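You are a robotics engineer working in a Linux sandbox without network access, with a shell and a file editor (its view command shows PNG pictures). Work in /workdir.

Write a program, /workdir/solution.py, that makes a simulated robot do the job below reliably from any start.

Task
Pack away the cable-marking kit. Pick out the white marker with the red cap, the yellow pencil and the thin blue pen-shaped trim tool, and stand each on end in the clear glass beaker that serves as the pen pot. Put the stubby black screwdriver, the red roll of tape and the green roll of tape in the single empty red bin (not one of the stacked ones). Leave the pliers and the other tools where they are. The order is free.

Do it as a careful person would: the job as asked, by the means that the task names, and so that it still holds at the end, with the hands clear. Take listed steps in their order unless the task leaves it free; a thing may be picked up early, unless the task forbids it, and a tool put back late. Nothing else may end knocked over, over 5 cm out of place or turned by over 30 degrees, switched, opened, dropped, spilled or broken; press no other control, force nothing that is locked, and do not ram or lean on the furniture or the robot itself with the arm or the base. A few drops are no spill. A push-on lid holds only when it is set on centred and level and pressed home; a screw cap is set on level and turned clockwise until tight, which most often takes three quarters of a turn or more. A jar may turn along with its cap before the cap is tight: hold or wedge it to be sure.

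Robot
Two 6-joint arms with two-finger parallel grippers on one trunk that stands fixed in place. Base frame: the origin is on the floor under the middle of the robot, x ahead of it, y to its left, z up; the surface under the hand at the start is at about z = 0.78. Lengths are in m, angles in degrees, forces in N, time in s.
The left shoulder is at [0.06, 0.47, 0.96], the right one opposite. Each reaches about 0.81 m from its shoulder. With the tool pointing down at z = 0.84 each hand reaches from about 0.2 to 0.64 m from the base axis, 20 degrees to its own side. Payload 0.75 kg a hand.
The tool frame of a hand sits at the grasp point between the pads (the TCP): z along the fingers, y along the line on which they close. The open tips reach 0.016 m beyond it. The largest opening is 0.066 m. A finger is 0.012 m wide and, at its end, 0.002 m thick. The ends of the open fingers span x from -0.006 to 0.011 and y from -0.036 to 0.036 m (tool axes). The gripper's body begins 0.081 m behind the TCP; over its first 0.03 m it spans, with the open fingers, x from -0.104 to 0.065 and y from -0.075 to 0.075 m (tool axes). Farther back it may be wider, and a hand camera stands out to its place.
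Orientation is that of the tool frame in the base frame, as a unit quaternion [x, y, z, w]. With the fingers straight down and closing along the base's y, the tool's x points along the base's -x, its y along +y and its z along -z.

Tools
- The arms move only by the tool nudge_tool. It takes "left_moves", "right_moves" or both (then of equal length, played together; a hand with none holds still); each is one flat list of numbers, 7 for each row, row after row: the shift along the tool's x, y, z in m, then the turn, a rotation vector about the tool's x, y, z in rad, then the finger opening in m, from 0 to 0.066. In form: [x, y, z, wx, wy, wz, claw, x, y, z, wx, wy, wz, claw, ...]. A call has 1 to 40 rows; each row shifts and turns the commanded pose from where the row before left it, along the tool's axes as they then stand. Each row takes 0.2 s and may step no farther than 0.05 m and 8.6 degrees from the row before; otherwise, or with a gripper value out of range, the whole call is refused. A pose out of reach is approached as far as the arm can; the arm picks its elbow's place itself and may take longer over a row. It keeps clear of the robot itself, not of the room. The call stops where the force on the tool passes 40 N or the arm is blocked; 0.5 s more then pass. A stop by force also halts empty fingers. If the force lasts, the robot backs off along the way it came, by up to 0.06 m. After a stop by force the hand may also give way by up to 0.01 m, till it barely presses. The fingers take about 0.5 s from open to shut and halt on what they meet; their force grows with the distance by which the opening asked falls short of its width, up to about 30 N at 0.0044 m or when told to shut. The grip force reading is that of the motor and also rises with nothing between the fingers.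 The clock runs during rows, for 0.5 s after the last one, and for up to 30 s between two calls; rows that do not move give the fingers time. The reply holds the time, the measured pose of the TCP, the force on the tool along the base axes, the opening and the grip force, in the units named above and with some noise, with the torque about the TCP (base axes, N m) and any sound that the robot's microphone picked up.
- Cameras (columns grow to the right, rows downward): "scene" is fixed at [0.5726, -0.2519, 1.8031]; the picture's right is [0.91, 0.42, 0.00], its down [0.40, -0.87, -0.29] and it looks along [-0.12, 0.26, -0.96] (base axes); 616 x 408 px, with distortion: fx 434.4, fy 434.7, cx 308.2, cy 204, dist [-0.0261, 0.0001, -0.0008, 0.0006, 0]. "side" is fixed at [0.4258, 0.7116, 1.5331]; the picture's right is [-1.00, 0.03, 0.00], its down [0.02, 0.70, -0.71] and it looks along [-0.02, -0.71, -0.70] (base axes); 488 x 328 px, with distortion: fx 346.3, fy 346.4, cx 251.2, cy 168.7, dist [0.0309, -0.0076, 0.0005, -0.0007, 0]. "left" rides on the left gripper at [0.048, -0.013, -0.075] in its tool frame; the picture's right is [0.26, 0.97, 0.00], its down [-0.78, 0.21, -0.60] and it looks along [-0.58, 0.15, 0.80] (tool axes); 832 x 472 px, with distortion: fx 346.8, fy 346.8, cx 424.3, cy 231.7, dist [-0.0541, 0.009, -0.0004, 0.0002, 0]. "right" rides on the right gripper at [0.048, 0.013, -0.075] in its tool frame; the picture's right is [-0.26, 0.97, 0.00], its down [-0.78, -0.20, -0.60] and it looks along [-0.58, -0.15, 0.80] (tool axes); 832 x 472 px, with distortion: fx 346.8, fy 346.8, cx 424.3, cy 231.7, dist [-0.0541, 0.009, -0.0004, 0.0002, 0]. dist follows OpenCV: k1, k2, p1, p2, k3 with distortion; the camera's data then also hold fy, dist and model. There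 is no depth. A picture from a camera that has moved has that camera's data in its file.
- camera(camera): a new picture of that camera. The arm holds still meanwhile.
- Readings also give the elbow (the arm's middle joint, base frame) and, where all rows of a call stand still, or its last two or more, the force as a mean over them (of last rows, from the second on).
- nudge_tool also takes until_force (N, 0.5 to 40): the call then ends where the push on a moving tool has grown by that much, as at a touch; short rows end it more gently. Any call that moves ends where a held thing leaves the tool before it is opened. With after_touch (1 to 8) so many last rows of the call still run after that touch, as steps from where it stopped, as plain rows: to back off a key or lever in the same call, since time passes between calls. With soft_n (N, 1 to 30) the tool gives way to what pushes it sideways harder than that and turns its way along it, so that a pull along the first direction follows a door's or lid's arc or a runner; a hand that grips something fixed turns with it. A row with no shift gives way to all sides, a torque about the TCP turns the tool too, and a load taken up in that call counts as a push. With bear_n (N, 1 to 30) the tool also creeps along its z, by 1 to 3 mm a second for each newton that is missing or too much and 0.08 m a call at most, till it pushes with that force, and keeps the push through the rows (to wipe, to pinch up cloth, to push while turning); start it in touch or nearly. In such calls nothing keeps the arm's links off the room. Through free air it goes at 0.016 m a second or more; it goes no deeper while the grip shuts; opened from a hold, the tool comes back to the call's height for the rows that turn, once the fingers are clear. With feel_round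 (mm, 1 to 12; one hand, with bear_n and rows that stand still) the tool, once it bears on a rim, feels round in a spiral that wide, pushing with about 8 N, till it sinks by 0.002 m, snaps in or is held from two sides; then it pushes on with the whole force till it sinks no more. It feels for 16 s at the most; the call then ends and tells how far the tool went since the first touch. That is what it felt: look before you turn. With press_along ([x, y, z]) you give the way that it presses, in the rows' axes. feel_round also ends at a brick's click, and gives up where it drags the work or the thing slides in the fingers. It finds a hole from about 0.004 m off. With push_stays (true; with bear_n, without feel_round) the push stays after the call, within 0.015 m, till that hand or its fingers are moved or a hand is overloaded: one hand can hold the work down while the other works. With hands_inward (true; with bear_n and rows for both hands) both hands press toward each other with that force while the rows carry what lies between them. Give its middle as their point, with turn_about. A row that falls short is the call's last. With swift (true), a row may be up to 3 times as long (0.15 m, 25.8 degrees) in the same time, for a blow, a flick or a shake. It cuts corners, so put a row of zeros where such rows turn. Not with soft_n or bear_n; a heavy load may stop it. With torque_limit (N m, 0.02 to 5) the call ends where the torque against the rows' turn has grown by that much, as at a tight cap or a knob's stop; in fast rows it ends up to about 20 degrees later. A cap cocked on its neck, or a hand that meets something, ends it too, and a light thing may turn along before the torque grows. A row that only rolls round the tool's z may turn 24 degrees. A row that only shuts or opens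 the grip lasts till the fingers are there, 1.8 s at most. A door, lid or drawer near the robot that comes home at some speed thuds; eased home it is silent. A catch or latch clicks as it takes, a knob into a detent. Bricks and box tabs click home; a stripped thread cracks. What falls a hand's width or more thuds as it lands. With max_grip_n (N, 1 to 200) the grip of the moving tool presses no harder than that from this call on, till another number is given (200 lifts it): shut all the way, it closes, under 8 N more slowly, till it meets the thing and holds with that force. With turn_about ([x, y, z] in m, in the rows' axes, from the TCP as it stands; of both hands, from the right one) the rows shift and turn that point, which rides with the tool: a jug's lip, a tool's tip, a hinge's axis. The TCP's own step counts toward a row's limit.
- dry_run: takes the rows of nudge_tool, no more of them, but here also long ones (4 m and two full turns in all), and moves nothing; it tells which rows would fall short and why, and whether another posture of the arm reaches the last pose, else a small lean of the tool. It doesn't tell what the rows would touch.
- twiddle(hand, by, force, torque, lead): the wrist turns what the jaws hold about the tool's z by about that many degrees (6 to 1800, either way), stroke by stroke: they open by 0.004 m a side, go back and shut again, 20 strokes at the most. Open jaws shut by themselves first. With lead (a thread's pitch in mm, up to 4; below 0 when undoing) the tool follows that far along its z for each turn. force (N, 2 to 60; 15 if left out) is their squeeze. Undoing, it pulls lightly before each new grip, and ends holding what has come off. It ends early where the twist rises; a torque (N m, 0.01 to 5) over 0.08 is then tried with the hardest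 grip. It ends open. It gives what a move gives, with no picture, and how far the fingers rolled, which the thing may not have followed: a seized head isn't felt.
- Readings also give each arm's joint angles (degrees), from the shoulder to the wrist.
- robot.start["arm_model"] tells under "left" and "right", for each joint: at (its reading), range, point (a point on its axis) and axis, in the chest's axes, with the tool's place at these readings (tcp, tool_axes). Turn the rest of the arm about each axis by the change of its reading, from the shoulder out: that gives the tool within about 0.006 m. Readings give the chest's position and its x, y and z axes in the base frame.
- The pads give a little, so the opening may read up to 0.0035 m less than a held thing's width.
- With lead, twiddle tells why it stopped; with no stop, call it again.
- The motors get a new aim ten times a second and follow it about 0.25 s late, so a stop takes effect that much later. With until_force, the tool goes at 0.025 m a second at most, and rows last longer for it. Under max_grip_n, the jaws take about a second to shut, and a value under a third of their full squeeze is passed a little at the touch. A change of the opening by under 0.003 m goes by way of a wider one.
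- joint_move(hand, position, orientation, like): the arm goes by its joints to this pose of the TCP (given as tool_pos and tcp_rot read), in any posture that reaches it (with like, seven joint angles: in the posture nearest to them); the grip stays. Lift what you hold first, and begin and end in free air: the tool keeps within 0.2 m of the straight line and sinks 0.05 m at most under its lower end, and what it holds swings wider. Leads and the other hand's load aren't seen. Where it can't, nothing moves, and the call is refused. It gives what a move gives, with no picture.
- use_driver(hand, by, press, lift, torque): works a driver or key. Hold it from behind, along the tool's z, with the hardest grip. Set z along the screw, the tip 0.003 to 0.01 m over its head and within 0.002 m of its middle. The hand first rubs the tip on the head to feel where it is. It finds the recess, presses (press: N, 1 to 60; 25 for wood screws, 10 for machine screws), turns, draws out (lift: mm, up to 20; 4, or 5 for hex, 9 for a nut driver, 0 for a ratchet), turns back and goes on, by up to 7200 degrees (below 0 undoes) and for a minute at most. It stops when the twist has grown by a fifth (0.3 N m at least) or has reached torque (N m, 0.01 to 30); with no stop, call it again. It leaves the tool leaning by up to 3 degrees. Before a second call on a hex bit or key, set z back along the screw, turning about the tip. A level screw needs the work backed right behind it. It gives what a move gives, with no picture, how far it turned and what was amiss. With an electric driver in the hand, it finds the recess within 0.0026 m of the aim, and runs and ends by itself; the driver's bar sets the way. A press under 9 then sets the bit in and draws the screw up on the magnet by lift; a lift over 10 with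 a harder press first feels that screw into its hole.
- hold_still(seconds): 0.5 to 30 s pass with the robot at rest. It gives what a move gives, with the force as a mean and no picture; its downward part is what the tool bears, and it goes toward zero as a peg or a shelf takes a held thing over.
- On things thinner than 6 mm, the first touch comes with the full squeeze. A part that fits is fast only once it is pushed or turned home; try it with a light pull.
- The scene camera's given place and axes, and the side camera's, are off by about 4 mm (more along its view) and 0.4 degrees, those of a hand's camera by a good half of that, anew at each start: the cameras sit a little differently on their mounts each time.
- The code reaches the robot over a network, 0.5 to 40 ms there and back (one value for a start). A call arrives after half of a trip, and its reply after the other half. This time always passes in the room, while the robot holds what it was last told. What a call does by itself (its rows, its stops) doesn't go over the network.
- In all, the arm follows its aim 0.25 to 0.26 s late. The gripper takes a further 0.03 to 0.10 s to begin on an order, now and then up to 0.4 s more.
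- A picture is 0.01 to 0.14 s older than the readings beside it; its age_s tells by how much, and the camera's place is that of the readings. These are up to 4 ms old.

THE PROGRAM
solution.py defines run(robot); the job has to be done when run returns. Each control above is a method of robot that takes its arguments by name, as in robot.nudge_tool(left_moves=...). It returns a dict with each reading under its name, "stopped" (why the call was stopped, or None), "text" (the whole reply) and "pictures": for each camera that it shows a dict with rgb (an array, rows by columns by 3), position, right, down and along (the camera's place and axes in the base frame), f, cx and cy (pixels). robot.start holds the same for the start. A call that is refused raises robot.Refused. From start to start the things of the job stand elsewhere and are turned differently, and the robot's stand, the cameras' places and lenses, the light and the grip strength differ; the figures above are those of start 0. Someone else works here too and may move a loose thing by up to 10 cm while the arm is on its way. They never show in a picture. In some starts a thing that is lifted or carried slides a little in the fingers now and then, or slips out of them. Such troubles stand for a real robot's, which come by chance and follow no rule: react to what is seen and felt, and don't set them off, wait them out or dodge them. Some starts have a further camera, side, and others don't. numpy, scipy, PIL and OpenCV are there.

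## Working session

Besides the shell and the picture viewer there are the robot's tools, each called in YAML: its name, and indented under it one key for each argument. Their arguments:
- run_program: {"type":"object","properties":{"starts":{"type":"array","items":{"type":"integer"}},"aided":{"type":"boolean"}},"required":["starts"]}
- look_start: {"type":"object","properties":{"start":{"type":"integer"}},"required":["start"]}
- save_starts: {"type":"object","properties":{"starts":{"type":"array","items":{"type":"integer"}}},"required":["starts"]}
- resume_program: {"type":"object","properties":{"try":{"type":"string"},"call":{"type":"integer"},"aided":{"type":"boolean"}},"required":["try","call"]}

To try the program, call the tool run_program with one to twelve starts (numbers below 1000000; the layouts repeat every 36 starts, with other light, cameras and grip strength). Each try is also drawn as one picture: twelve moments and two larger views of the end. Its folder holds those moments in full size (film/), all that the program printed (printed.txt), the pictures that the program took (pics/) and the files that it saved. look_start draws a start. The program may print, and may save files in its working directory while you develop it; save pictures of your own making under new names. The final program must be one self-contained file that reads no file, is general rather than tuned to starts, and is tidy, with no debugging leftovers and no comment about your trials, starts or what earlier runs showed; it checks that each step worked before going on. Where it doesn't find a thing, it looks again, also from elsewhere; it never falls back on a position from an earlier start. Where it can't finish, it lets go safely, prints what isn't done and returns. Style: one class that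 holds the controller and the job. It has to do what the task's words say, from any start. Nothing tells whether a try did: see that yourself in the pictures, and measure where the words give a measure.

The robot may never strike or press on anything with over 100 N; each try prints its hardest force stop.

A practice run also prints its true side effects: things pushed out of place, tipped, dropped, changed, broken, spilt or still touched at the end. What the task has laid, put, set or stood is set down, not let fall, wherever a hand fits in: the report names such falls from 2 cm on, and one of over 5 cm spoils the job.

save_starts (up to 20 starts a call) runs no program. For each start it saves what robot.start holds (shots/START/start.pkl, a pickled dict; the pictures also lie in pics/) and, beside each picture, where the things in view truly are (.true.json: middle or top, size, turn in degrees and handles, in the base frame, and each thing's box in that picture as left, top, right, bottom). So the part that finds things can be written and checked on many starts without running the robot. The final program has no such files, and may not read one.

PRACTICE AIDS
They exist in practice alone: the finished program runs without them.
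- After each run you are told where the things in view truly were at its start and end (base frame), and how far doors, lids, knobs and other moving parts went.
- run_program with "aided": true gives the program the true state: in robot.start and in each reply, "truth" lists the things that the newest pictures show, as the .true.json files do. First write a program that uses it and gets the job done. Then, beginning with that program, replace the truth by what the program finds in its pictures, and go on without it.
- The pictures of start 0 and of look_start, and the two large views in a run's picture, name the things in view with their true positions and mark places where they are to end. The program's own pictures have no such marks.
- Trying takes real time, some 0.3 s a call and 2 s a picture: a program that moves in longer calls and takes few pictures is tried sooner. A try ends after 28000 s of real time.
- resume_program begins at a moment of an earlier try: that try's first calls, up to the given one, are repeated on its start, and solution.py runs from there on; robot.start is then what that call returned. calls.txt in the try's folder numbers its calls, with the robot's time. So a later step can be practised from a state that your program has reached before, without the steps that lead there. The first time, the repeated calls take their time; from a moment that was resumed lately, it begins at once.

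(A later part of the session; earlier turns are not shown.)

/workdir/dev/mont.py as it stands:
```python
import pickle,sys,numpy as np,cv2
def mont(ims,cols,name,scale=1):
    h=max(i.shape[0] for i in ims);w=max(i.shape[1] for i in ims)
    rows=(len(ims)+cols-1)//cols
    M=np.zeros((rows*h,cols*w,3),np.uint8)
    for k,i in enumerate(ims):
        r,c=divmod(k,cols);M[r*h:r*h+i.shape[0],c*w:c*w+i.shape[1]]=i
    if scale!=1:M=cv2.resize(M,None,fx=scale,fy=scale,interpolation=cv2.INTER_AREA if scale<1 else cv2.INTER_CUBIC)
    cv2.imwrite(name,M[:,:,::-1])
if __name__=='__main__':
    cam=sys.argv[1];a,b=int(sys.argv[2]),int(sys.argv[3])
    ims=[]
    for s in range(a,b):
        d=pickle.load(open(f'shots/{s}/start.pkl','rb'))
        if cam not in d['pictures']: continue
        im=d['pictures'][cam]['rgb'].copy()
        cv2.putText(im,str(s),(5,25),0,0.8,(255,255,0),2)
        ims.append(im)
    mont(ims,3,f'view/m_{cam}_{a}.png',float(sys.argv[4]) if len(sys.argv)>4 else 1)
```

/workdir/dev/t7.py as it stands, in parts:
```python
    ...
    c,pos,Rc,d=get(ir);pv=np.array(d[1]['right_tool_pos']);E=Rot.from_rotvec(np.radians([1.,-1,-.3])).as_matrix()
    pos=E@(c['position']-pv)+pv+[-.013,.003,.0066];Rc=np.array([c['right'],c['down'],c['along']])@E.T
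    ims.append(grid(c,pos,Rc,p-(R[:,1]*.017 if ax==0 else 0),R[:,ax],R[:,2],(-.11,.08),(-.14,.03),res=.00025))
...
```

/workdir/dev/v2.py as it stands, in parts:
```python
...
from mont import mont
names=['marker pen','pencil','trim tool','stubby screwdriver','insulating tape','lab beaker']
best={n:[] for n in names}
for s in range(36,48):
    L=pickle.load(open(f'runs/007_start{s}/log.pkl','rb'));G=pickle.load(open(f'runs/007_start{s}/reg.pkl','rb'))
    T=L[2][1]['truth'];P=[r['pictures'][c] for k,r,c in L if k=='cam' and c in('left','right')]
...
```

View /workdir/view/a.png

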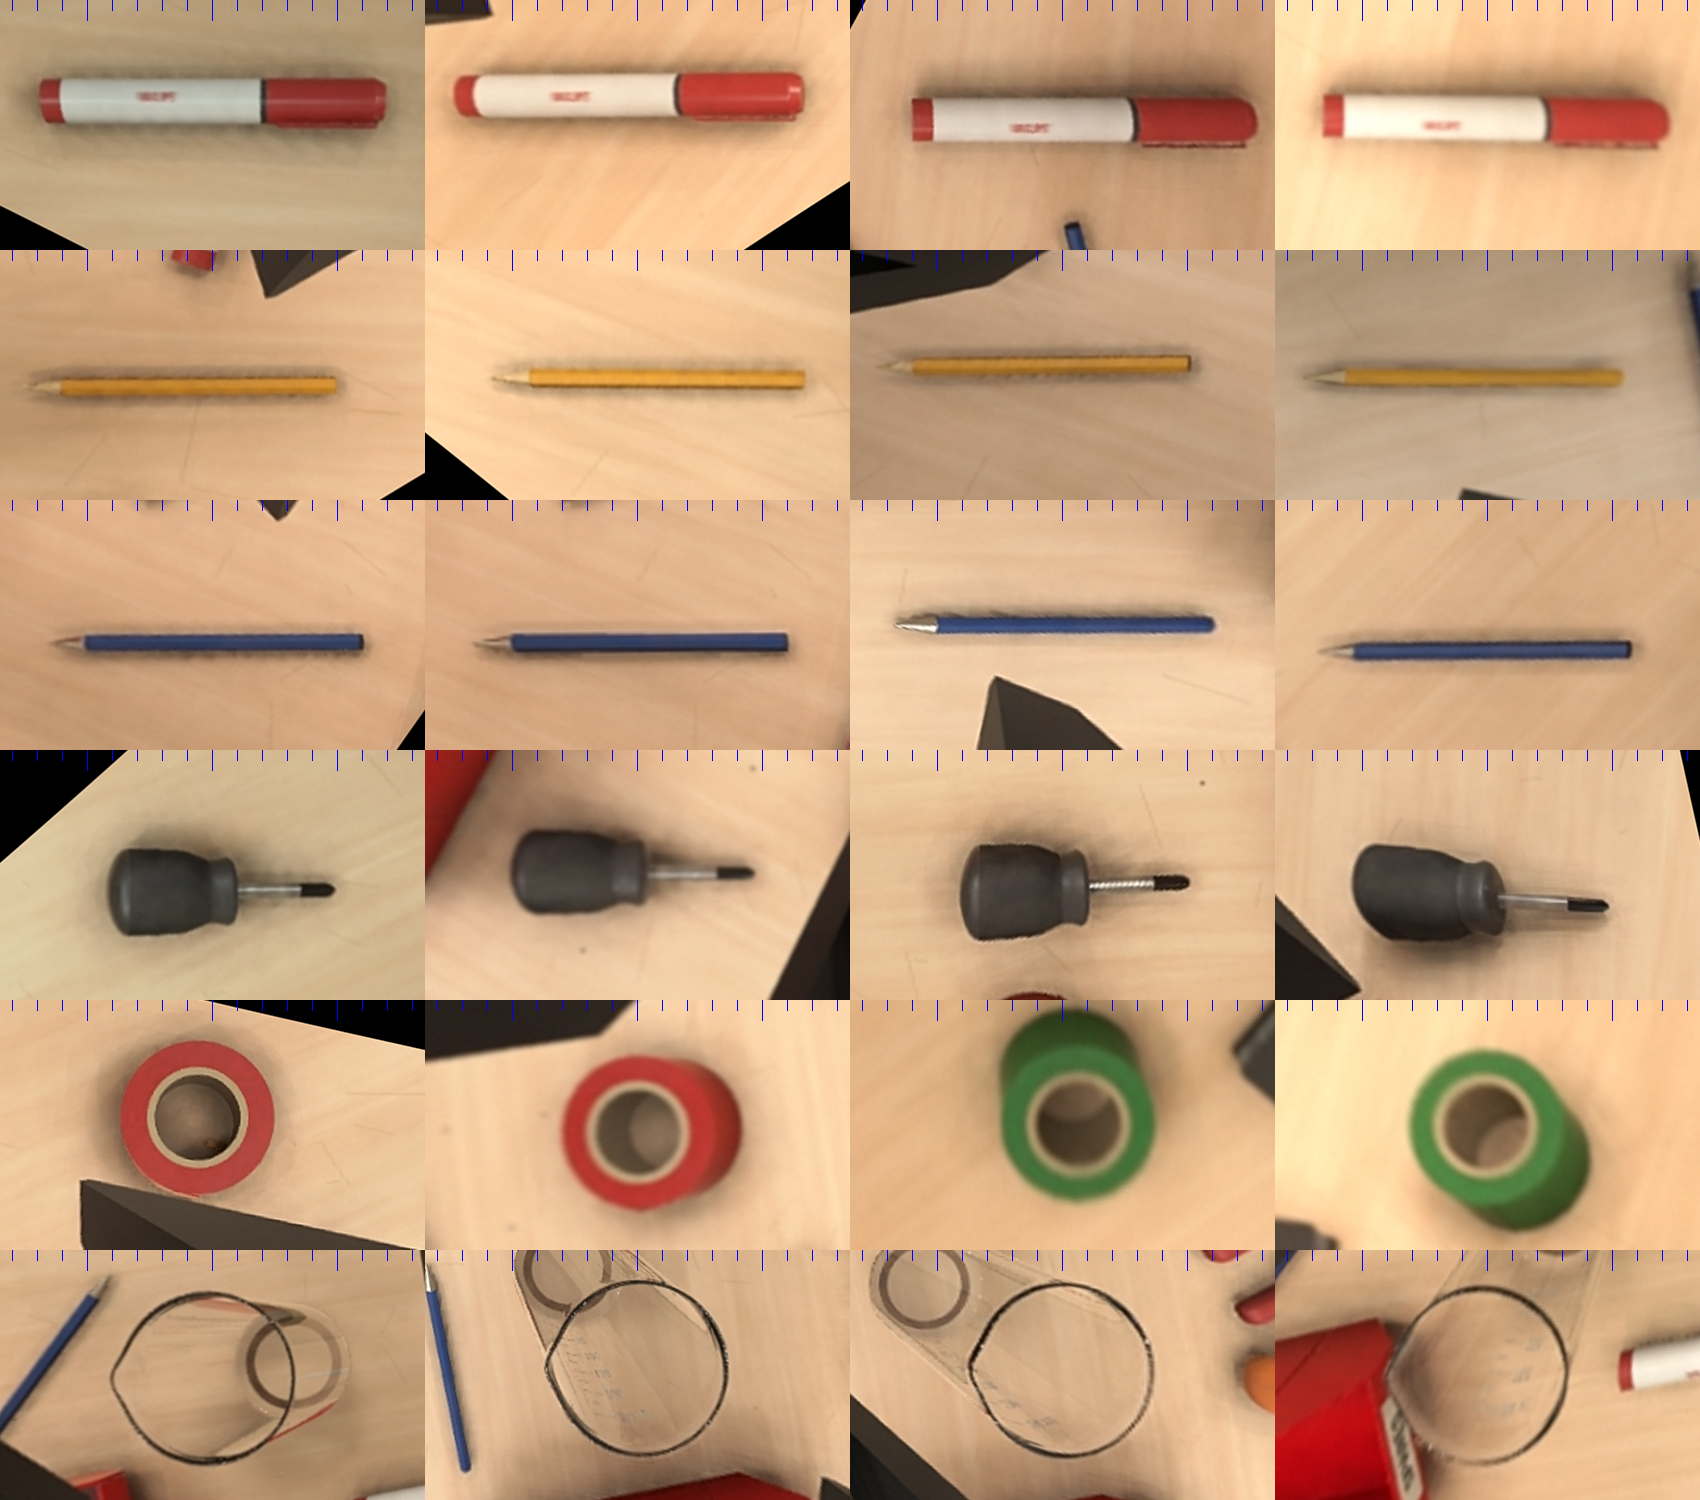

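```bash
cd /workdir; mkdir -p src; cat > src/a_geom.py <<'EOF'
"""Packs away the cable-marking kit: three pens into the beaker, two tapes and a screwdriver into the bin.

All places are kept in the frame of the scene camera. Hand pictures are matched to the wood grain
that this camera sees, which tells where a hand truly is and so calibrates each arm as it works.
"""
from itertools import product
from types import SimpleNamespace as Record

import cv2
import numpy as np
from scipy.optimize import least_squares
from scipy.spatial import cKDTree
from scipy.spatial.transform import Rotation

rad = np.radians
TABLE = 0.78
UP = np.array([0.0, 0.0, 1.0])
SIDES = ("left", "right")
OPEN = 0.066


class Trouble(Exception):
    """A step did not work and has to be tried afresh."""


# ---------------------------------------------------------------- arm

MIRROR = {"left": -1, "right": 1}
SHOULDER = {side: np.array([0.06, -0.47 * MIRROR[side], 0.96]) for side in SIDES}
UPPER_ARM, FOREARM, HAND = np.array([0.0596, 0.0, 0.3]), 0.3, 0.1997
LOWEST_JOINTS = rad([-165, -95, 33, -160, -95, -168])
HIGHEST_JOINTS = rad([165, 66, 160, 160, 115, 168])


def rot(axis, angle):
    """Rotation matrix (or a stack of them) about axis 0, 1 or 2."""
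    i, j = (axis + 1) % 3, (axis + 2) % 3
    matrix = np.zeros(np.shape(angle) + (3, 3))
    matrix[..., axis, axis] = 1
    matrix[..., i, i] = matrix[..., j, j] = np.cos(angle)
    matrix[..., j, i] = np.sin(angle)
    matrix[..., i, j] = -matrix[..., j, i]
    return matrix


def turn(vector):
    return Rotation.from_rotvec(vector).as_matrix()


def turn_of(matrix):
    return Rotation.from_matrix(matrix).as_rotvec()


def wrap(angle):
    return (angle + np.pi) % (2 * np.pi) - np.pi


def unit(vector):
    return vector / np.linalg.norm(vector, axis=-1, keepdims=True)


def bearing(vector):
    return np.arctan2(vector[..., 1], vector[..., 0])


def heading(angle):
    return np.stack([np.cos(angle), np.sin(angle), np.zeros_like(angle)], -1)


def pointing(azimuth, tilt=0.0, roll=0.0):
    """Tool axes with the fingers tilted from straight down toward an azimuth, then rolled."""
    return rot(2, azimuth) @ rot(1, np.pi - tilt) @ rot(2, roll)


def links(side, q):
    """Elbow, wrist, TCP and tool axes at six joint angles."""
    mirror = MIRROR[side]
    waist = rot(2, mirror * q[0])
    elbow = SHOULDER[side] + waist @ rot(1, q[1]) @ UPPER_ARM
    forearm = waist @ rot(1, q[1] + q[2])
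    wrist = elbow + FOREARM * forearm[:, 2]
    axes = forearm @ rot(2, mirror * q[3]) @ rot(1, q[4]) @ rot(2, mirror * q[5])
    return elbow, wrist, wrist + HAND * axes[:, 2], axes


def joints_for(side, tcp, axes, near=None):
    """Elbow-up joint angles for a tool pose, or None if it is out of reach."""
    mirror, upper = MIRROR[side], np.linalg.norm(UPPER_ARM)
    wrist = tcp - HAND * axes[:, 2] - SHOULDER[side]
    cosine = (wrist @ wrist - upper ** 2 - FOREARM ** 2) / (2 * upper * FOREARM)
    if abs(cosine) > 1:
        return None
    waist, bend, kink = bearing(wrist), np.arccos(cosine), np.arctan2(UPPER_ARM[0], UPPER_ARM[2])
    lean = (np.arctan2(np.hypot(wrist[0], wrist[1]), wrist[2]) - kink
            - np.arctan2(FOREARM * np.sin(bend), upper + FOREARM * cosine))
    rest = (rot(2, waist) @ rot(1, lean + bend + kink)).T @ axes
    twist, roll = bearing(rest[:, 2]), np.arctan2(rest[2, 1], -rest[2, 0])
    pitch = np.arccos(np.clip(rest[2, 2], -1, 1))
    flip = abs(twist) > rad(115) if near is None else abs(wrap(twist - mirror * near[3])) > np.pi / 2
    if flip:
        twist, pitch, roll = wrap(twist + np.pi), -pitch, wrap(roll + np.pi)
    return np.array([mirror * waist, lean, bend + kink, mirror * twist, pitch, mirror * roll])


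def joint_lag(side, q, direction):
    """How far the soft joints come to rest from their command, by gravity and by friction."""
    elbow, wrist, tcp, _ = links(side, q)
    levers = (np.array([elbow, wrist, tcp]) - SHOULDER[side]) @ heading(MIRROR[side] * q[0])
    torque = levers @ [8.7, 8.0, 4.4]
    sag = np.array([0.0, 0.17 * torque + 0.12, 0.38, 0.0, 0.1, 0.0])
    friction = np.array([0.17, 0.75 + 0.055 * torque, 0.45, 0.24, 0.2, 0.16])
    return rad(sag - direction * friction)


def hand_spheres(side, opening):
    """The gripper as spheres (x, y, z, radius) in the tool frame."""
    spheres = []
    depths = [0.014, 0.010, 0.005, 0.0, -0.007, -0.015, -0.024, -0.034, -0.044, -0.054, -0.07]
    for z, sign in product(depths, (-1, 1)):
        radius = np.interp(z, [-0.045, -0.02, 0.0, 0.016], [0.014, 0.0085, 0.004, 0.0015])
        low = np.interp(z, [-0.07, -0.052, 0.016], [-0.022, -0.031, -0.004]) + radius
        high = np.interp(z, [-0.07, -0.05, -0.035, 0.016], [0.022, 0.032, 0.024, 0.008]) - radius
        for x in np.linspace(low, high, int((high - low) / max(radius, 0.003)) + 2):
            spheres.append((x, sign * (opening / 2 + radius), z, radius))
    for x, y in product(np.linspace(-0.02, 0.012, 3), np.linspace(-0.064, 0.064, 11)):
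        spheres.append((x, y, -0.093, 0.015))
    spheres += [(x, 0.013 * MIRROR[side], -0.084, r) for x, r in ((0.052, 0.017), (0.032, 0.01))]
    spheres += [(x, y, -0.117, 0.023) for x, y in product((-0.085, -0.06), (-0.008, 0.008))]
    spheres += [(0.0, 0.0, z, 0.036) for z in (-0.125, -0.15, -0.175, -0.2)]
    return np.array(spheres)

EOF
cat > src/b_things.py <<'EOF'

# ---------------------------------------------------------------- shapes of the things

COLOURS = ("red", "green", "blue", "yellow", "white", "dark", "line")
FACING, OUTLINE, ALWAYS = (0.0, 2.0), (-0.28, 0.28), (-2.0, 2.0)
BIN_FLOOR, BEAKER_FLOOR, BEAKER_RIM, BEAKER_RADIUS = 0.006, 0.003, 0.095, 0.0343
TAPE_HEIGHT, TAPE_RADIUS, HOLE_RADIUS = 0.019, 0.031, 0.017


def revolve(profile, step, axis=0):
    """Points and normals on the surface swept by a polyline of (position on the axis, radius)."""
    points, normals = [], []
    for start, end in zip(np.array(profile[:-1]), np.array(profile[1:])):
        count = max(1, round(np.linalg.norm(end - start) / step))
        along, outward = unit(end - start)
        for share in (np.arange(count) + 0.5) / count:
            position, radius = start + share * (end - start)
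            angles = np.linspace(0, 2 * np.pi, 2 * max(3, round(np.pi * radius / step)), endpoint=False)
            ring = heading(angles + 2.4 * len(points))
            points.append(radius * ring + position * UP)
            normals.append(along * ring - outward * UP)
    order = [2, 0, 1] if axis == 0 else [0, 1, 2]
    return np.vstack(points)[:, order], np.vstack(normals)[:, order]


def quad(corners, step):
    """Points on a flat four-cornered face."""
    a, b, c, d = np.array(corners)
    u = np.linspace(0, 1, int(np.linalg.norm(b - a) / step) + 2)[:, None, None]
    v = np.linspace(0, 1, int(np.linalg.norm(d - a) / step) + 2)[None, :, None]
    return ((1 - v) * (a + u * (b - a)) + v * (d + u * (c - d))).reshape(-1, 3)


def outline(points, margin, axis=0):
    """Points and normals that lie a margin off the convex hull, to be used where seen edge-on."""
    normals = np.array([np.cos(lat) * heading(lon) + np.sin(lat) * UP
                        for lat, lon in product(rad(np.arange(-75, 76, 15)), rad(np.arange(0, 360, 15)))])
    normals = normals[:, [2, 0, 1]] if axis == 0 else normals
    reach = normals @ points.T
    n, p = np.nonzero(reach > reach.max(1, keepdims=True) - 1e-4)
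    weight = 1 / np.bincount(p)[p] ** 0.7
    chosen = np.searchsorted(np.cumsum(weight), (np.arange(360) + 0.5) / 360 * weight.sum())
    return points[p[chosen]] + margin * normals[n[chosen]], normals[n[chosen]]


def feature(colour, surface, where=FACING, present=True, weight=1.0, backdrop=False):
    """Probe points at which a colour has to be present or absent."""
    points, normals = surface
    order = np.random.default_rng(0).permutation(len(points))
    return Record(colour=COLOURS.index(colour), points=np.float32(points[order]), normals=np.float32(normals[order]),
                  where=where, present=present, weight=weight, backdrop=backdrop)


def halo(colour, points, margin, axis=0, weight=1.0):
    return feature(colour, outline(points, margin, axis), OUTLINE, False, weight, backdrop=True)


def thin_pen(colour):
    """A 0.12 m pen along x with its point at the negative end."""
    body = revolve([(-0.048, 0), (-0.047, 0.0033), (0.0595, 0.0033), (0.06, 0)], 0.003)[0]
    point = revolve([(-0.06, 0), (-0.048, 0.0033)], 0.002)[0]
    beyond = revolve([(0.064, 0.002), (0.071, 0.001)], 0.002)
    ends = [revolve([(x, 0.0015), (x + 0.005, 0.0015)], 0.002) for x in (-0.047, 0.054, -0.054, 0.061)]
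    inner, outer = [tuple(map(np.vstack, zip(*pair))) for pair in (ends[:2], ends[2:])]
    features = [feature(colour, revolve([(-0.046, 0.002), (0.058, 0.002)], 0.005)),
                halo(colour, body, 0.005),
                feature(colour, inner, ALWAYS, weight=0.2),
                feature(colour, outer, ALWAYS, False, 0.2),
                feature("line", revolve([(-0.059, 0.001), (-0.052, 0.003)], 0.002), ALWAYS, weight=0.03),
                feature("line", beyond, ALWAYS, False, 0.03)]
    return Record(kind="pen", colour=colour, rest=0.003, width=0.007, half=0.06, grips=(0.048, -0.038),
                  points=np.vstack([body, point]), features=features)


def marker():
    """Along x with the cap at the positive end."""
    body = revolve([(-0.0675, 0), (-0.067, 0.0092), (0.067, 0.0092), (0.0675, 0)], 0.003)[0]
    features = [feature("red", revolve([(0.022, 0.008), (0.066, 0.008), (0.0665, 0)], 0.004)),
                feature("white", revolve([(-0.057, 0.007), (0.018, 0.007)], 0.005), weight=0.7),
                feature("red", revolve([(-0.0665, 0), (-0.066, 0.007), (-0.06, 0.007)], 0.003), weight=0.3),
                feature("red", revolve([(-0.057, 0.007), (0.018, 0.007)], 0.005), present=False),
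                halo("red", body, 0.004), halo("white", body, 0.004, weight=0.5)]
    return Record(kind="pen", colour="red", rest=0.009, width=0.019, half=0.0675, grips=(0.05, -0.05),
                  points=body, features=features)


def screwdriver():
    """Along x, from the thickest part of the handle toward the bit."""
    profile = np.array([(-0.017, 0), (-0.016, 0.01), (-0.01, 0.017), (0.008, 0.017), (0.023, 0.012),
                        (0.033, 0.0125), (0.034, 0)])
    handle = revolve(profile, 0.003)[0]
    shaft = revolve([(0.034, 0.003), (0.069, 0.003), (0.072, 0)], 0.003)[0]
    features = [feature("dark", revolve(profile * 0.93, 0.006)), halo("dark", handle, 0.004),
                feature("line", revolve([(0.04, 0.001), (0.07, 0.001)], 0.003), weight=0.3)]
    return Record(kind="screwdriver", colour="dark", rest=0.0165, width=0.034,
                  points=np.vstack([handle, shaft]), features=features)


def tape(colour):
    """Lying flat, about z."""
    top = TAPE_HEIGHT / 2
    body = revolve([(-top, HOLE_RADIUS), (-top, TAPE_RADIUS), (top, TAPE_RADIUS), (top, HOLE_RADIUS),
                    (-top, HOLE_RADIUS)], 0.003, 2)[0]
    features = [feature(colour, revolve([(-top, 0.03), (top, 0.03), (top, 0.021)], 0.005, 2)),
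                feature(colour, revolve([(top, 0.0195), (top, 0.016)], 0.002, 2), present=False),
                halo(colour, body, 0.004, 2)]
    return Record(kind="tape", colour=colour, rest=top, width=TAPE_RADIUS - HOLE_RADIUS, points=body,
                  features=features)


def beaker():
    """Standing on the origin; the glass shows only as the dark lines of its rim and its foot."""
    def ring(height, radius):
        return revolve([(height - 1e-4, radius), (height, radius)], 0.003, 2)
    features = [feature("line", ring(BEAKER_RIM, BEAKER_RADIUS), ALWAYS),
                feature("line", ring(BEAKER_FLOOR, 0.0235), ALWAYS, weight=0.5),
                feature("line", ring(BEAKER_RIM, BEAKER_RADIUS + 0.008), ALWAYS, False, 0.5),
                feature("line", ring(BEAKER_RIM, BEAKER_RADIUS - 0.007), ALWAYS, False, 0.5)]
    wall = revolve([(0, 0.03), (0.01, 0.032), (BEAKER_RIM - 0.004, 0.032), (BEAKER_RIM + 0.002, 0.037)], 0.003, 2)
    return Record(kind="beaker", colour=None, rest=0.0, points=wall[0], features=features)


def parts_bin():
    """Standing on the origin with the low hopper front toward +y."""
    w, back, foot, step, front, rim, lip = 0.046, -0.09, 0.067, 0.042, 0.094, 0.079, 0.042
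    faces = [[(-w, back, 0), (w, back, 0), (w, back, rim), (-w, back, rim)],
             [(-w, foot, 0), (w, foot, 0), (w, front, lip - 0.015), (-w, front, lip - 0.015)],
             [(-w, front, lip - 0.015), (w, front, lip - 0.015), (w, front, lip), (-w, front, lip)],
             [(-w, back, rim), (w, back, rim), (w, back - 0.005, rim), (-w, back - 0.005, rim)]]
    for x in (-w, w):
        flange = x * 0.053 / w
        faces += [[(x, back, 0), (x, step, 0), (x, step, rim), (x, back, rim)],
                  [(x, step, 0), (x, foot, 0), (x, front, lip), (x, step, rim)],
                  [(x, back, rim), (x, step, rim), (flange, step, rim), (flange, back, rim)]]
    points = np.vstack([quad(face, 0.003) for face in faces])
    inside = points[::41] * [0.9, 0.95, 1]
    features = [feature("red", (inside, 0 * inside), ALWAYS),
                feature("red", outline(points, -0.002, 2), OUTLINE), halo("red", points, 0.002, 2)]
    return Record(kind="bin", colour="red", rest=0.0, points=points, features=features)


SHAPES = {"bin": parts_bin(), "beaker": beaker(), "marker": marker(), "pencil": thin_pen("yellow"),
          "trim tool": thin_pen("blue"), "red tape": tape("red"), "green tape": tape("green"),
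          "screwdriver": screwdriver()}

EOF
cat > src/c_vision.py <<'EOF'

# ---------------------------------------------------------------- pictures

CELL = 0.0015
GRID = np.float32(np.stack([*np.meshgrid(np.arange(0.17, 0.92, CELL), np.arange(-0.62, 0.62, CELL), indexing="ij"),
                            np.full((500, 827), TABLE)], -1))


def blur(image, sigma):
    return cv2.GaussianBlur(image, (0, 0), sigma)


def masked_blur(image, mask, sigma):
    return blur(image * mask, sigma) / (blur(mask, sigma) + 1e-4)


def disc(size):
    return cv2.getStructuringElement(cv2.MORPH_ELLIPSE, (size, size))


def ramp(value, low, high):
    return np.clip((value - low) / (high - low), 0, 1)


def project(view, points):
    """Pixel columns and rows of points; those behind the camera land outside the picture."""
    local = (np.float32(points) - np.float32(view.position)) @ np.float32(view.axes.T)
    depth = np.maximum(local[..., 2], 1e-4)
    x, y = local[..., 0] / depth, local[..., 1] / depth
    k1, k2, p1, p2 = np.float32(view.dist[:4])
    r2 = np.minimum(x * x + y * y, 2.5)
    scale = 1 + r2 * (k1 + k2 * r2) + 2 * p1 * np.clip(y, -2, 2) + 2 * p2 * np.clip(x, -2, 2)
    return (x * scale + p2 * r2) * view.fx + view.cx, (y * scale + p1 * r2) * view.fy + view.cy


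def sample(image, pixels):
    return cv2.remap(image, *pixels, cv2.INTER_LINEAR)


def make_view(picture, position, axes, usual_wood):
    """A picture with its camera, and with maps of the colours as they differ from the wood's."""
    view = Record(position=position, axes=axes, fx=float(picture["f"]), fy=float(picture.get("fy", picture["f"])),
                  cx=float(picture["cx"]), cy=float(picture["cy"]), dist=picture.get("dist", np.zeros(5)))
    logs = np.log(np.float32(picture["rgb"]) + 8)
    tones = np.dstack([logs[..., 0] - logs[..., 1], logs[..., 1] - logs[..., 2], logs[..., 1]])
    bench = sample(tones, project(view, GRID[110:430:4, 100:700:4])).reshape(-1, 3)
    bench = bench[np.all((bench > [0.0, 0.05, 4.7]) & (bench < [0.36, 0.42, 6.0]), axis=1)]
    view.wood_tone = np.median(bench, 0) if len(bench) > 60 else usual_wood
    smooth = blur(tones, 0.8) - view.wood_tone
    light = np.ascontiguousarray(smooth[..., 2])
    slope = np.hypot(cv2.Sobel(light, -1, 1, 0), cv2.Sobel(light, -1, 0, 1)) / 8
    view.woody = np.float32((abs(smooth[..., 0]) < 0.13) & (abs(smooth[..., 1]) < 0.11) & (light > -0.45))
    view.wood = cv2.erode(view.woody * (slope < 0.025), np.ones((3, 3)))
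    view.grain = (logs[..., 1] + logs[..., 2]) / 2

    small = cv2.resize(np.dstack([smooth * view.wood[..., None], view.wood]), None, fx=0.125, fy=0.125,
                       interpolation=cv2.INTER_AREA)
    small = blur(small, 4)
    shading = cv2.resize(small[..., :3] / (small[..., 3:] + 0.02), light.shape[::-1])
    rg, gb, light = np.moveaxis(blur(tones, 0.5) - view.wood_tone - shading, 2, 0)
    orange = np.float32((rg > 0.25) & (gb > 0.2) & (light > -0.9))
    maps = {"red": ramp(rg, 0.15, 0.55) * ramp(gb - 0.35 * rg, 0.15, 0.0),
            "green": ramp(-rg, 0.2, 0.5) * ramp(gb, -0.05, 0.15),
            "blue": ramp(-rg - 2 * gb, 0.5, 1.2) * ramp(-light, 0.3, 0.7) * ramp(-rg, 0.0, 0.15),
            "yellow": ramp(gb, 0.08, 0.4) * ramp(rg, -0.15, -0.05) * ramp(rg - 0.5 * gb, 0.25, 0.1),
            "white": ramp(-rg - gb, 0.06, 0.18) * ramp(light, -0.45, -0.2),
            "dark": ramp(-light, 0.4, 0.9) * ramp(rg, 0.35, 0.15) * ramp(-rg, 0.55, 0.4) * ramp(gb, 0.3, 0.15),
            "line": ramp(cv2.morphologyEx(np.ascontiguousarray(light), cv2.MORPH_BLACKHAT, disc(9)), 0.04, 0.3)}
    view.maps = [np.float32(maps[colour]) for colour in COLOURS]
    view.orange = orange
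    view.shown = np.ones_like(view.woody)
    return view


def silhouette(view, points, grow):
    """Mask of the convex hull of some points, grown by so many pixels."""
    mask = np.zeros(view.shown.shape, np.uint8)
    pixels = np.clip(np.stack(project(view, points), -1), -3000, 3000)
    hull = cv2.convexHull(np.int32(np.round(pixels)))
    cv2.fillConvexPoly(mask, hull, 1)
    cv2.polylines(mask, [hull], True, 1, 2 * grow + 1)
    return mask > 0


def agreement(views, features, axes, origins, most=400):
    """How well a shape fits the views in each of many poses (0 to 1), and how much of it shows."""
    axes, origins = np.float32(axes), np.float32(origins)
    total, shown = 0.0, None
    for part in features:
        probes, normals = part.points[:most], part.normals[:most]
        points = probes @ axes.transpose(0, 2, 1) + origins[:, None]
        hits = seen = best = 0.0
        for view in views:
            toward = unit(((np.float32(view.position) - origins)[:, None] @ axes) - probes)
            facing = (toward * normals).sum(-1)
            counted = ramp(np.minimum(facing - part.where[0], part.where[1] - facing), 0.0, 0.15)
            pixels = project(view, points)
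            visible = sample(view.shown, pixels) * counted
            value = sample(view.maps[part.colour], pixels)
            hits = hits + (visible * (value if part.present else 1 - value)).sum(1)
            seen = seen + visible.sum(1)
            best = np.maximum(best, visible.sum(1) / (counted.sum(1) + 1e-6))
        total = total + part.weight * np.log(0.04 + 0.96 * (hits + 0.25) / (seen + 0.5))
        shown = best if shown is None else shown
    return np.exp(total / sum(part.weight for part in features)), shown


def best_fit(views, features, pose_of, seeds, steps, least_shown=0.3):
    """Searches the parameters of a pose, first among seeds and then around the best of them."""
    def merit(params, most=400):
        score, shown = agreement(views, features, *pose_of(params), most)
        return score * ramp(shown, least_shown / 2, least_shown)

    steps = np.array(steps)
    rough = np.concatenate([merit(seeds[i:i + 8000], 40) for i in range(0, len(seeds), 8000)])
    leaders = []
    for seed in seeds[np.argsort(-rough)[:1500]]:
        if len(leaders) < 12 and all(np.any(abs(seed - other) > 3 * steps) for other in leaders):
            leaders.append(seed)
    leaders = np.array(leaders)
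    pattern = np.unique(np.array(list(product((0, -1, 1), repeat=len(steps)))) * steps, axis=0)
    pattern = pattern[np.argsort(np.count_nonzero(pattern, axis=1), kind="stable")]
    for scale, keep in ((1, 12), (1, 8), (1, 6), (0.5, 4), (0.5, 4), (0.5, 2), (0.25, 2), (0.25, 1), (0.12, 1),
                        (0.12, 1)):
        trials = leaders[:, None] + scale * pattern
        merits = merit(trials.reshape(-1, len(steps))).reshape(len(leaders), -1)
        leaders = trials[np.arange(len(leaders)), merits.argmax(1)][np.argsort(-merits.max(1))[:keep]]
    axes, origins = pose_of(leaders)
    return Record(params=leaders[0], axes=axes[0], origin=origins[0], score=float(merits.max()),
                  shown=float(agreement(views, features, axes, origins)[1][0]))


def find_lying(views, shape, height, centre, radius, features=None, least_shown=0.3):
    """Looks for a thing that lies level at a height, within a radius of a place."""
    spots = GRID[::3, ::3].copy() if shape.kind != "bin" else GRID[::8, ::8].copy()
    anchor = 0.044 if shape is SHAPES["marker"] else 0.0
    spots[..., 2] = height + {"tape": TAPE_HEIGHT / 2, "bin": 0.04}.get(shape.kind, 0.0)
    keep = np.linalg.norm(spots[..., :2] - centre[:2], axis=-1) < radius + anchor + 0.005
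    if shape.colour:
        coloured = np.max([sample(view.maps[COLOURS.index(shape.colour)] * view.shown, project(view, spots))
                           for view in views], 0)
        keep &= (cv2.dilate(coloured, disc(13)) if shape.kind == "tape" else coloured) > 0.3
    spots = np.vstack([spots[keep, :2], centre[:2]])
    yaws = rad(np.arange(0, 360, {"pen": 6, "screwdriver": 20, "bin": 12}.get(shape.kind, 360)))
    seeds = np.c_[np.repeat(spots, len(yaws), 0), np.tile(yaws, len(spots))]
    seeds[:, :2] -= anchor * heading(seeds[:, 2])[:, :2]

    def pose_of(params):
        return rot(2, params[:, 2]), np.c_[params[:, :2], np.full(len(params), height)]

    steps = {"pen": (0.002, 0.002, 0.035), "screwdriver": (0.002, 0.002, 0.1), "bin": (0.004, 0.004, 0.06)}
    return best_fit(views, features or shape.features, pose_of, seeds, steps.get(shape.kind, (0.002, 0.002, 0.0)),
                    least_shown)

EOF
cat > dev/load.py <<'EOF'
import glob,pickle,numpy as np,time,sys,cv2
G={'__name__':'sol'}
for f in sorted(glob.glob('/workdir/src/*.py')): exec(compile(open(f).read(),f,'exec'),G)
globals().update({k:v for k,v in G.items() if not k.startswith('__')})
def truth_of(T):
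    o={}
    for t in T:
        n={'marker pen':'marker','lab beaker':'beaker','pencil':'pencil','trim tool':'trim tool','stubby screwdriver':'screwdriver','stacking parts bin':'bin'}.get(t['name'])
        c=np.array(t['centre']);y=np.radians(t['yaw'])
        if t['name']=='insulating tape':n='green tape' if c[1]>0 else 'red tape'
        if n is None or (n=='bin' and c[1]<-.5):continue
        if n in('pencil','trim tool'):y+=np.pi/2
        if n=='screwdriver':c=c-.026*heading(y)
        if n=='beaker':c=c+.0022*heading(y)
        c[2]=.78+SHAPES[n].rest;o[n]=(c,y)
    return o
def axes_of(p): return np.array([p['right'],p['down'],p['along']])
EOF
cat > dev/p1.py <<'EOF'
from load import *
from mont import mont
for s in map(int,sys.argv[1:]):
    L=pickle.load(open(f'runs/007_start{s}/log.pkl','rb'));p=L[2][1]['pictures']['scene'];T=truth_of(L[2][1]['truth'])
    v=make_view(p,p['position'],axes_of(p),np.zeros(3));o='%d'%s;F={};t=time.time()
    for n,sh in SHAPES.items():
        F[n]=find_lying([v],sh,TABLE+sh.rest,np.array([.5,0]),.55)
    off=np.median([F[n].origin-T[n][0] for n in T],0)
    for n,f in F.items():
        e=(f.origin-T[n][0]-off)*1e3;o+='|%s %.2f %3.0f %3.0f'%(n[:3],f.score,*e[:2])+(' %4.0f'%np.degrees(wrap(f.params[2]-T[n][1])) if SHAPES[n].kind not in('tape','beaker') else '')
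    print(o,'%.0fs'%(time.time()-t))
    if s==int(sys.argv[1]):mont([p['rgb']]+[np.uint8(m*255)[...,None].repeat(3,2) for m in v.maps+[v.woody]],3,'view/a.png')
EOF
python3 dev/p1.py 42 36 37 38 39 40 >/tmp/a.txt 2>&1 & sed 's/view\/a.png/view\/b.png/' dev/p1.py > dev/p1b.py; python3 dev/p1b.py 47 41 43 44 45 46; wait; cat /tmp/a.txt
```

```text
47|bin 0.84  -2  -1    2|bea 0.86   0   1|mar 0.93  -2  -1   -1|pen 0.87   2  -2    0|tri 0.26   1 -71   84|red 0.94   2   1|gre 0.87  -0   2|scr 0.78 -183 751  -88 19s
41|bin 0.90  -2   0 -179|bea 0.93   2  -0|mar 0.95   1   1   -0|pen 0.87  -5   2   -0|tri 0.66 385 -384  -64|red 0.94  -2  -2|gre 0.92   3   2|scr 0.94  -1  -3   -4 17s
43|bin 0.91   2   2   -0|bea 0.90  -1  -0|mar 0.96  -0  -0   -0|pen 0.97   0   1   -0|tri 0.66 295 -543  -71|red 0.96  -1   2|gre 0.98  -0  -1|scr 0.94   0   0   -4 19s
44|bin 0.93  -0   2   -0|bea 0.92  -0  -1|mar 0.94  -2   0    0|pen 0.93   0  -1   -0|tri 0.53   5  -5 -180|red 0.95   1  -0|gre 0.88  -0   1|scr 0.97   0   4    3 18s
45|bin 0.93  -1   1    0|bea 0.91  -1  -1|mar 0.93   0   1   -1|pen 0.91   1   0   -0|tri 0.65 358 -461 -170|red 0.93  -0  -0|gre 0.89   1   0|scr 0.94  -3  -1    2 17s
46|bin 0.90   2   0    1|bea 0.90   2  -0|mar 0.91  -1   2   -0|pen 0.86  -4  -3    1|tri 0.53  -4  -0   -0|red 0.95   2  -3|gre 0.91   1   1|scr 0.78 -26 853  138 15s
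42|bin 0.84  -2  -0   -1|bea 0.89  -0  -2|mar 0.90   0   1   -1|pen 0.87   2   1   -0|tri 0.61 242 -534   17|red 0.91  -3  -2|gre 0.75  -1   0|scr 0.79 310 190  -75 18s
36|bin 0.90   2   1   -0|bea 0.91  -1   0|mar 0.96  -2  -1    0|pen 0.95  -0  -1    1|tri 0.70 314 -505   -2|red 0.96   0   1|gre 0.92   0  -0|scr 0.89  -0   7    1 19s
37|bin 0.85   3  -1    0|bea 0.83  -0  -1|mar 0.85  -0  -3    0|pen 0.77   0  -2    1|tri 0.50 577 353  117|red 0.95   1   2|gre 0.85  -1   1|scr 0.79 -81 838  -20 16s
38|bin 0.91   4  -1  179|bea 0.88  -1  -1|mar 0.95  -2   1   -0|pen 0.91   0   1    0|tri 0.31 336 -421 -171|red 0.94  -0  -1|gre 0.89  -0   1|scr 0.93   4   2   -7 17s
39|bin 0.91   2  -1   -1|bea 0.86  -0   0|mar 0.94   2  -0    0|pen 0.88  -1   0   -1|tri 0.73 350 -447 -141|red 0.94  -0  -1|gre 0.82   0   2|scr 0.79 -31 711  -19 17s
40|bin 0.89  -3   2   -0|bea 0.90  -0   0|mar 0.93   0  -3    1|pen 0.90   0  -2    1|tri 0.67 312 -494   -1|red 0.94  -0   0|gre 0.86   1  -0|scr 0.97  -2   3    4 16s
```

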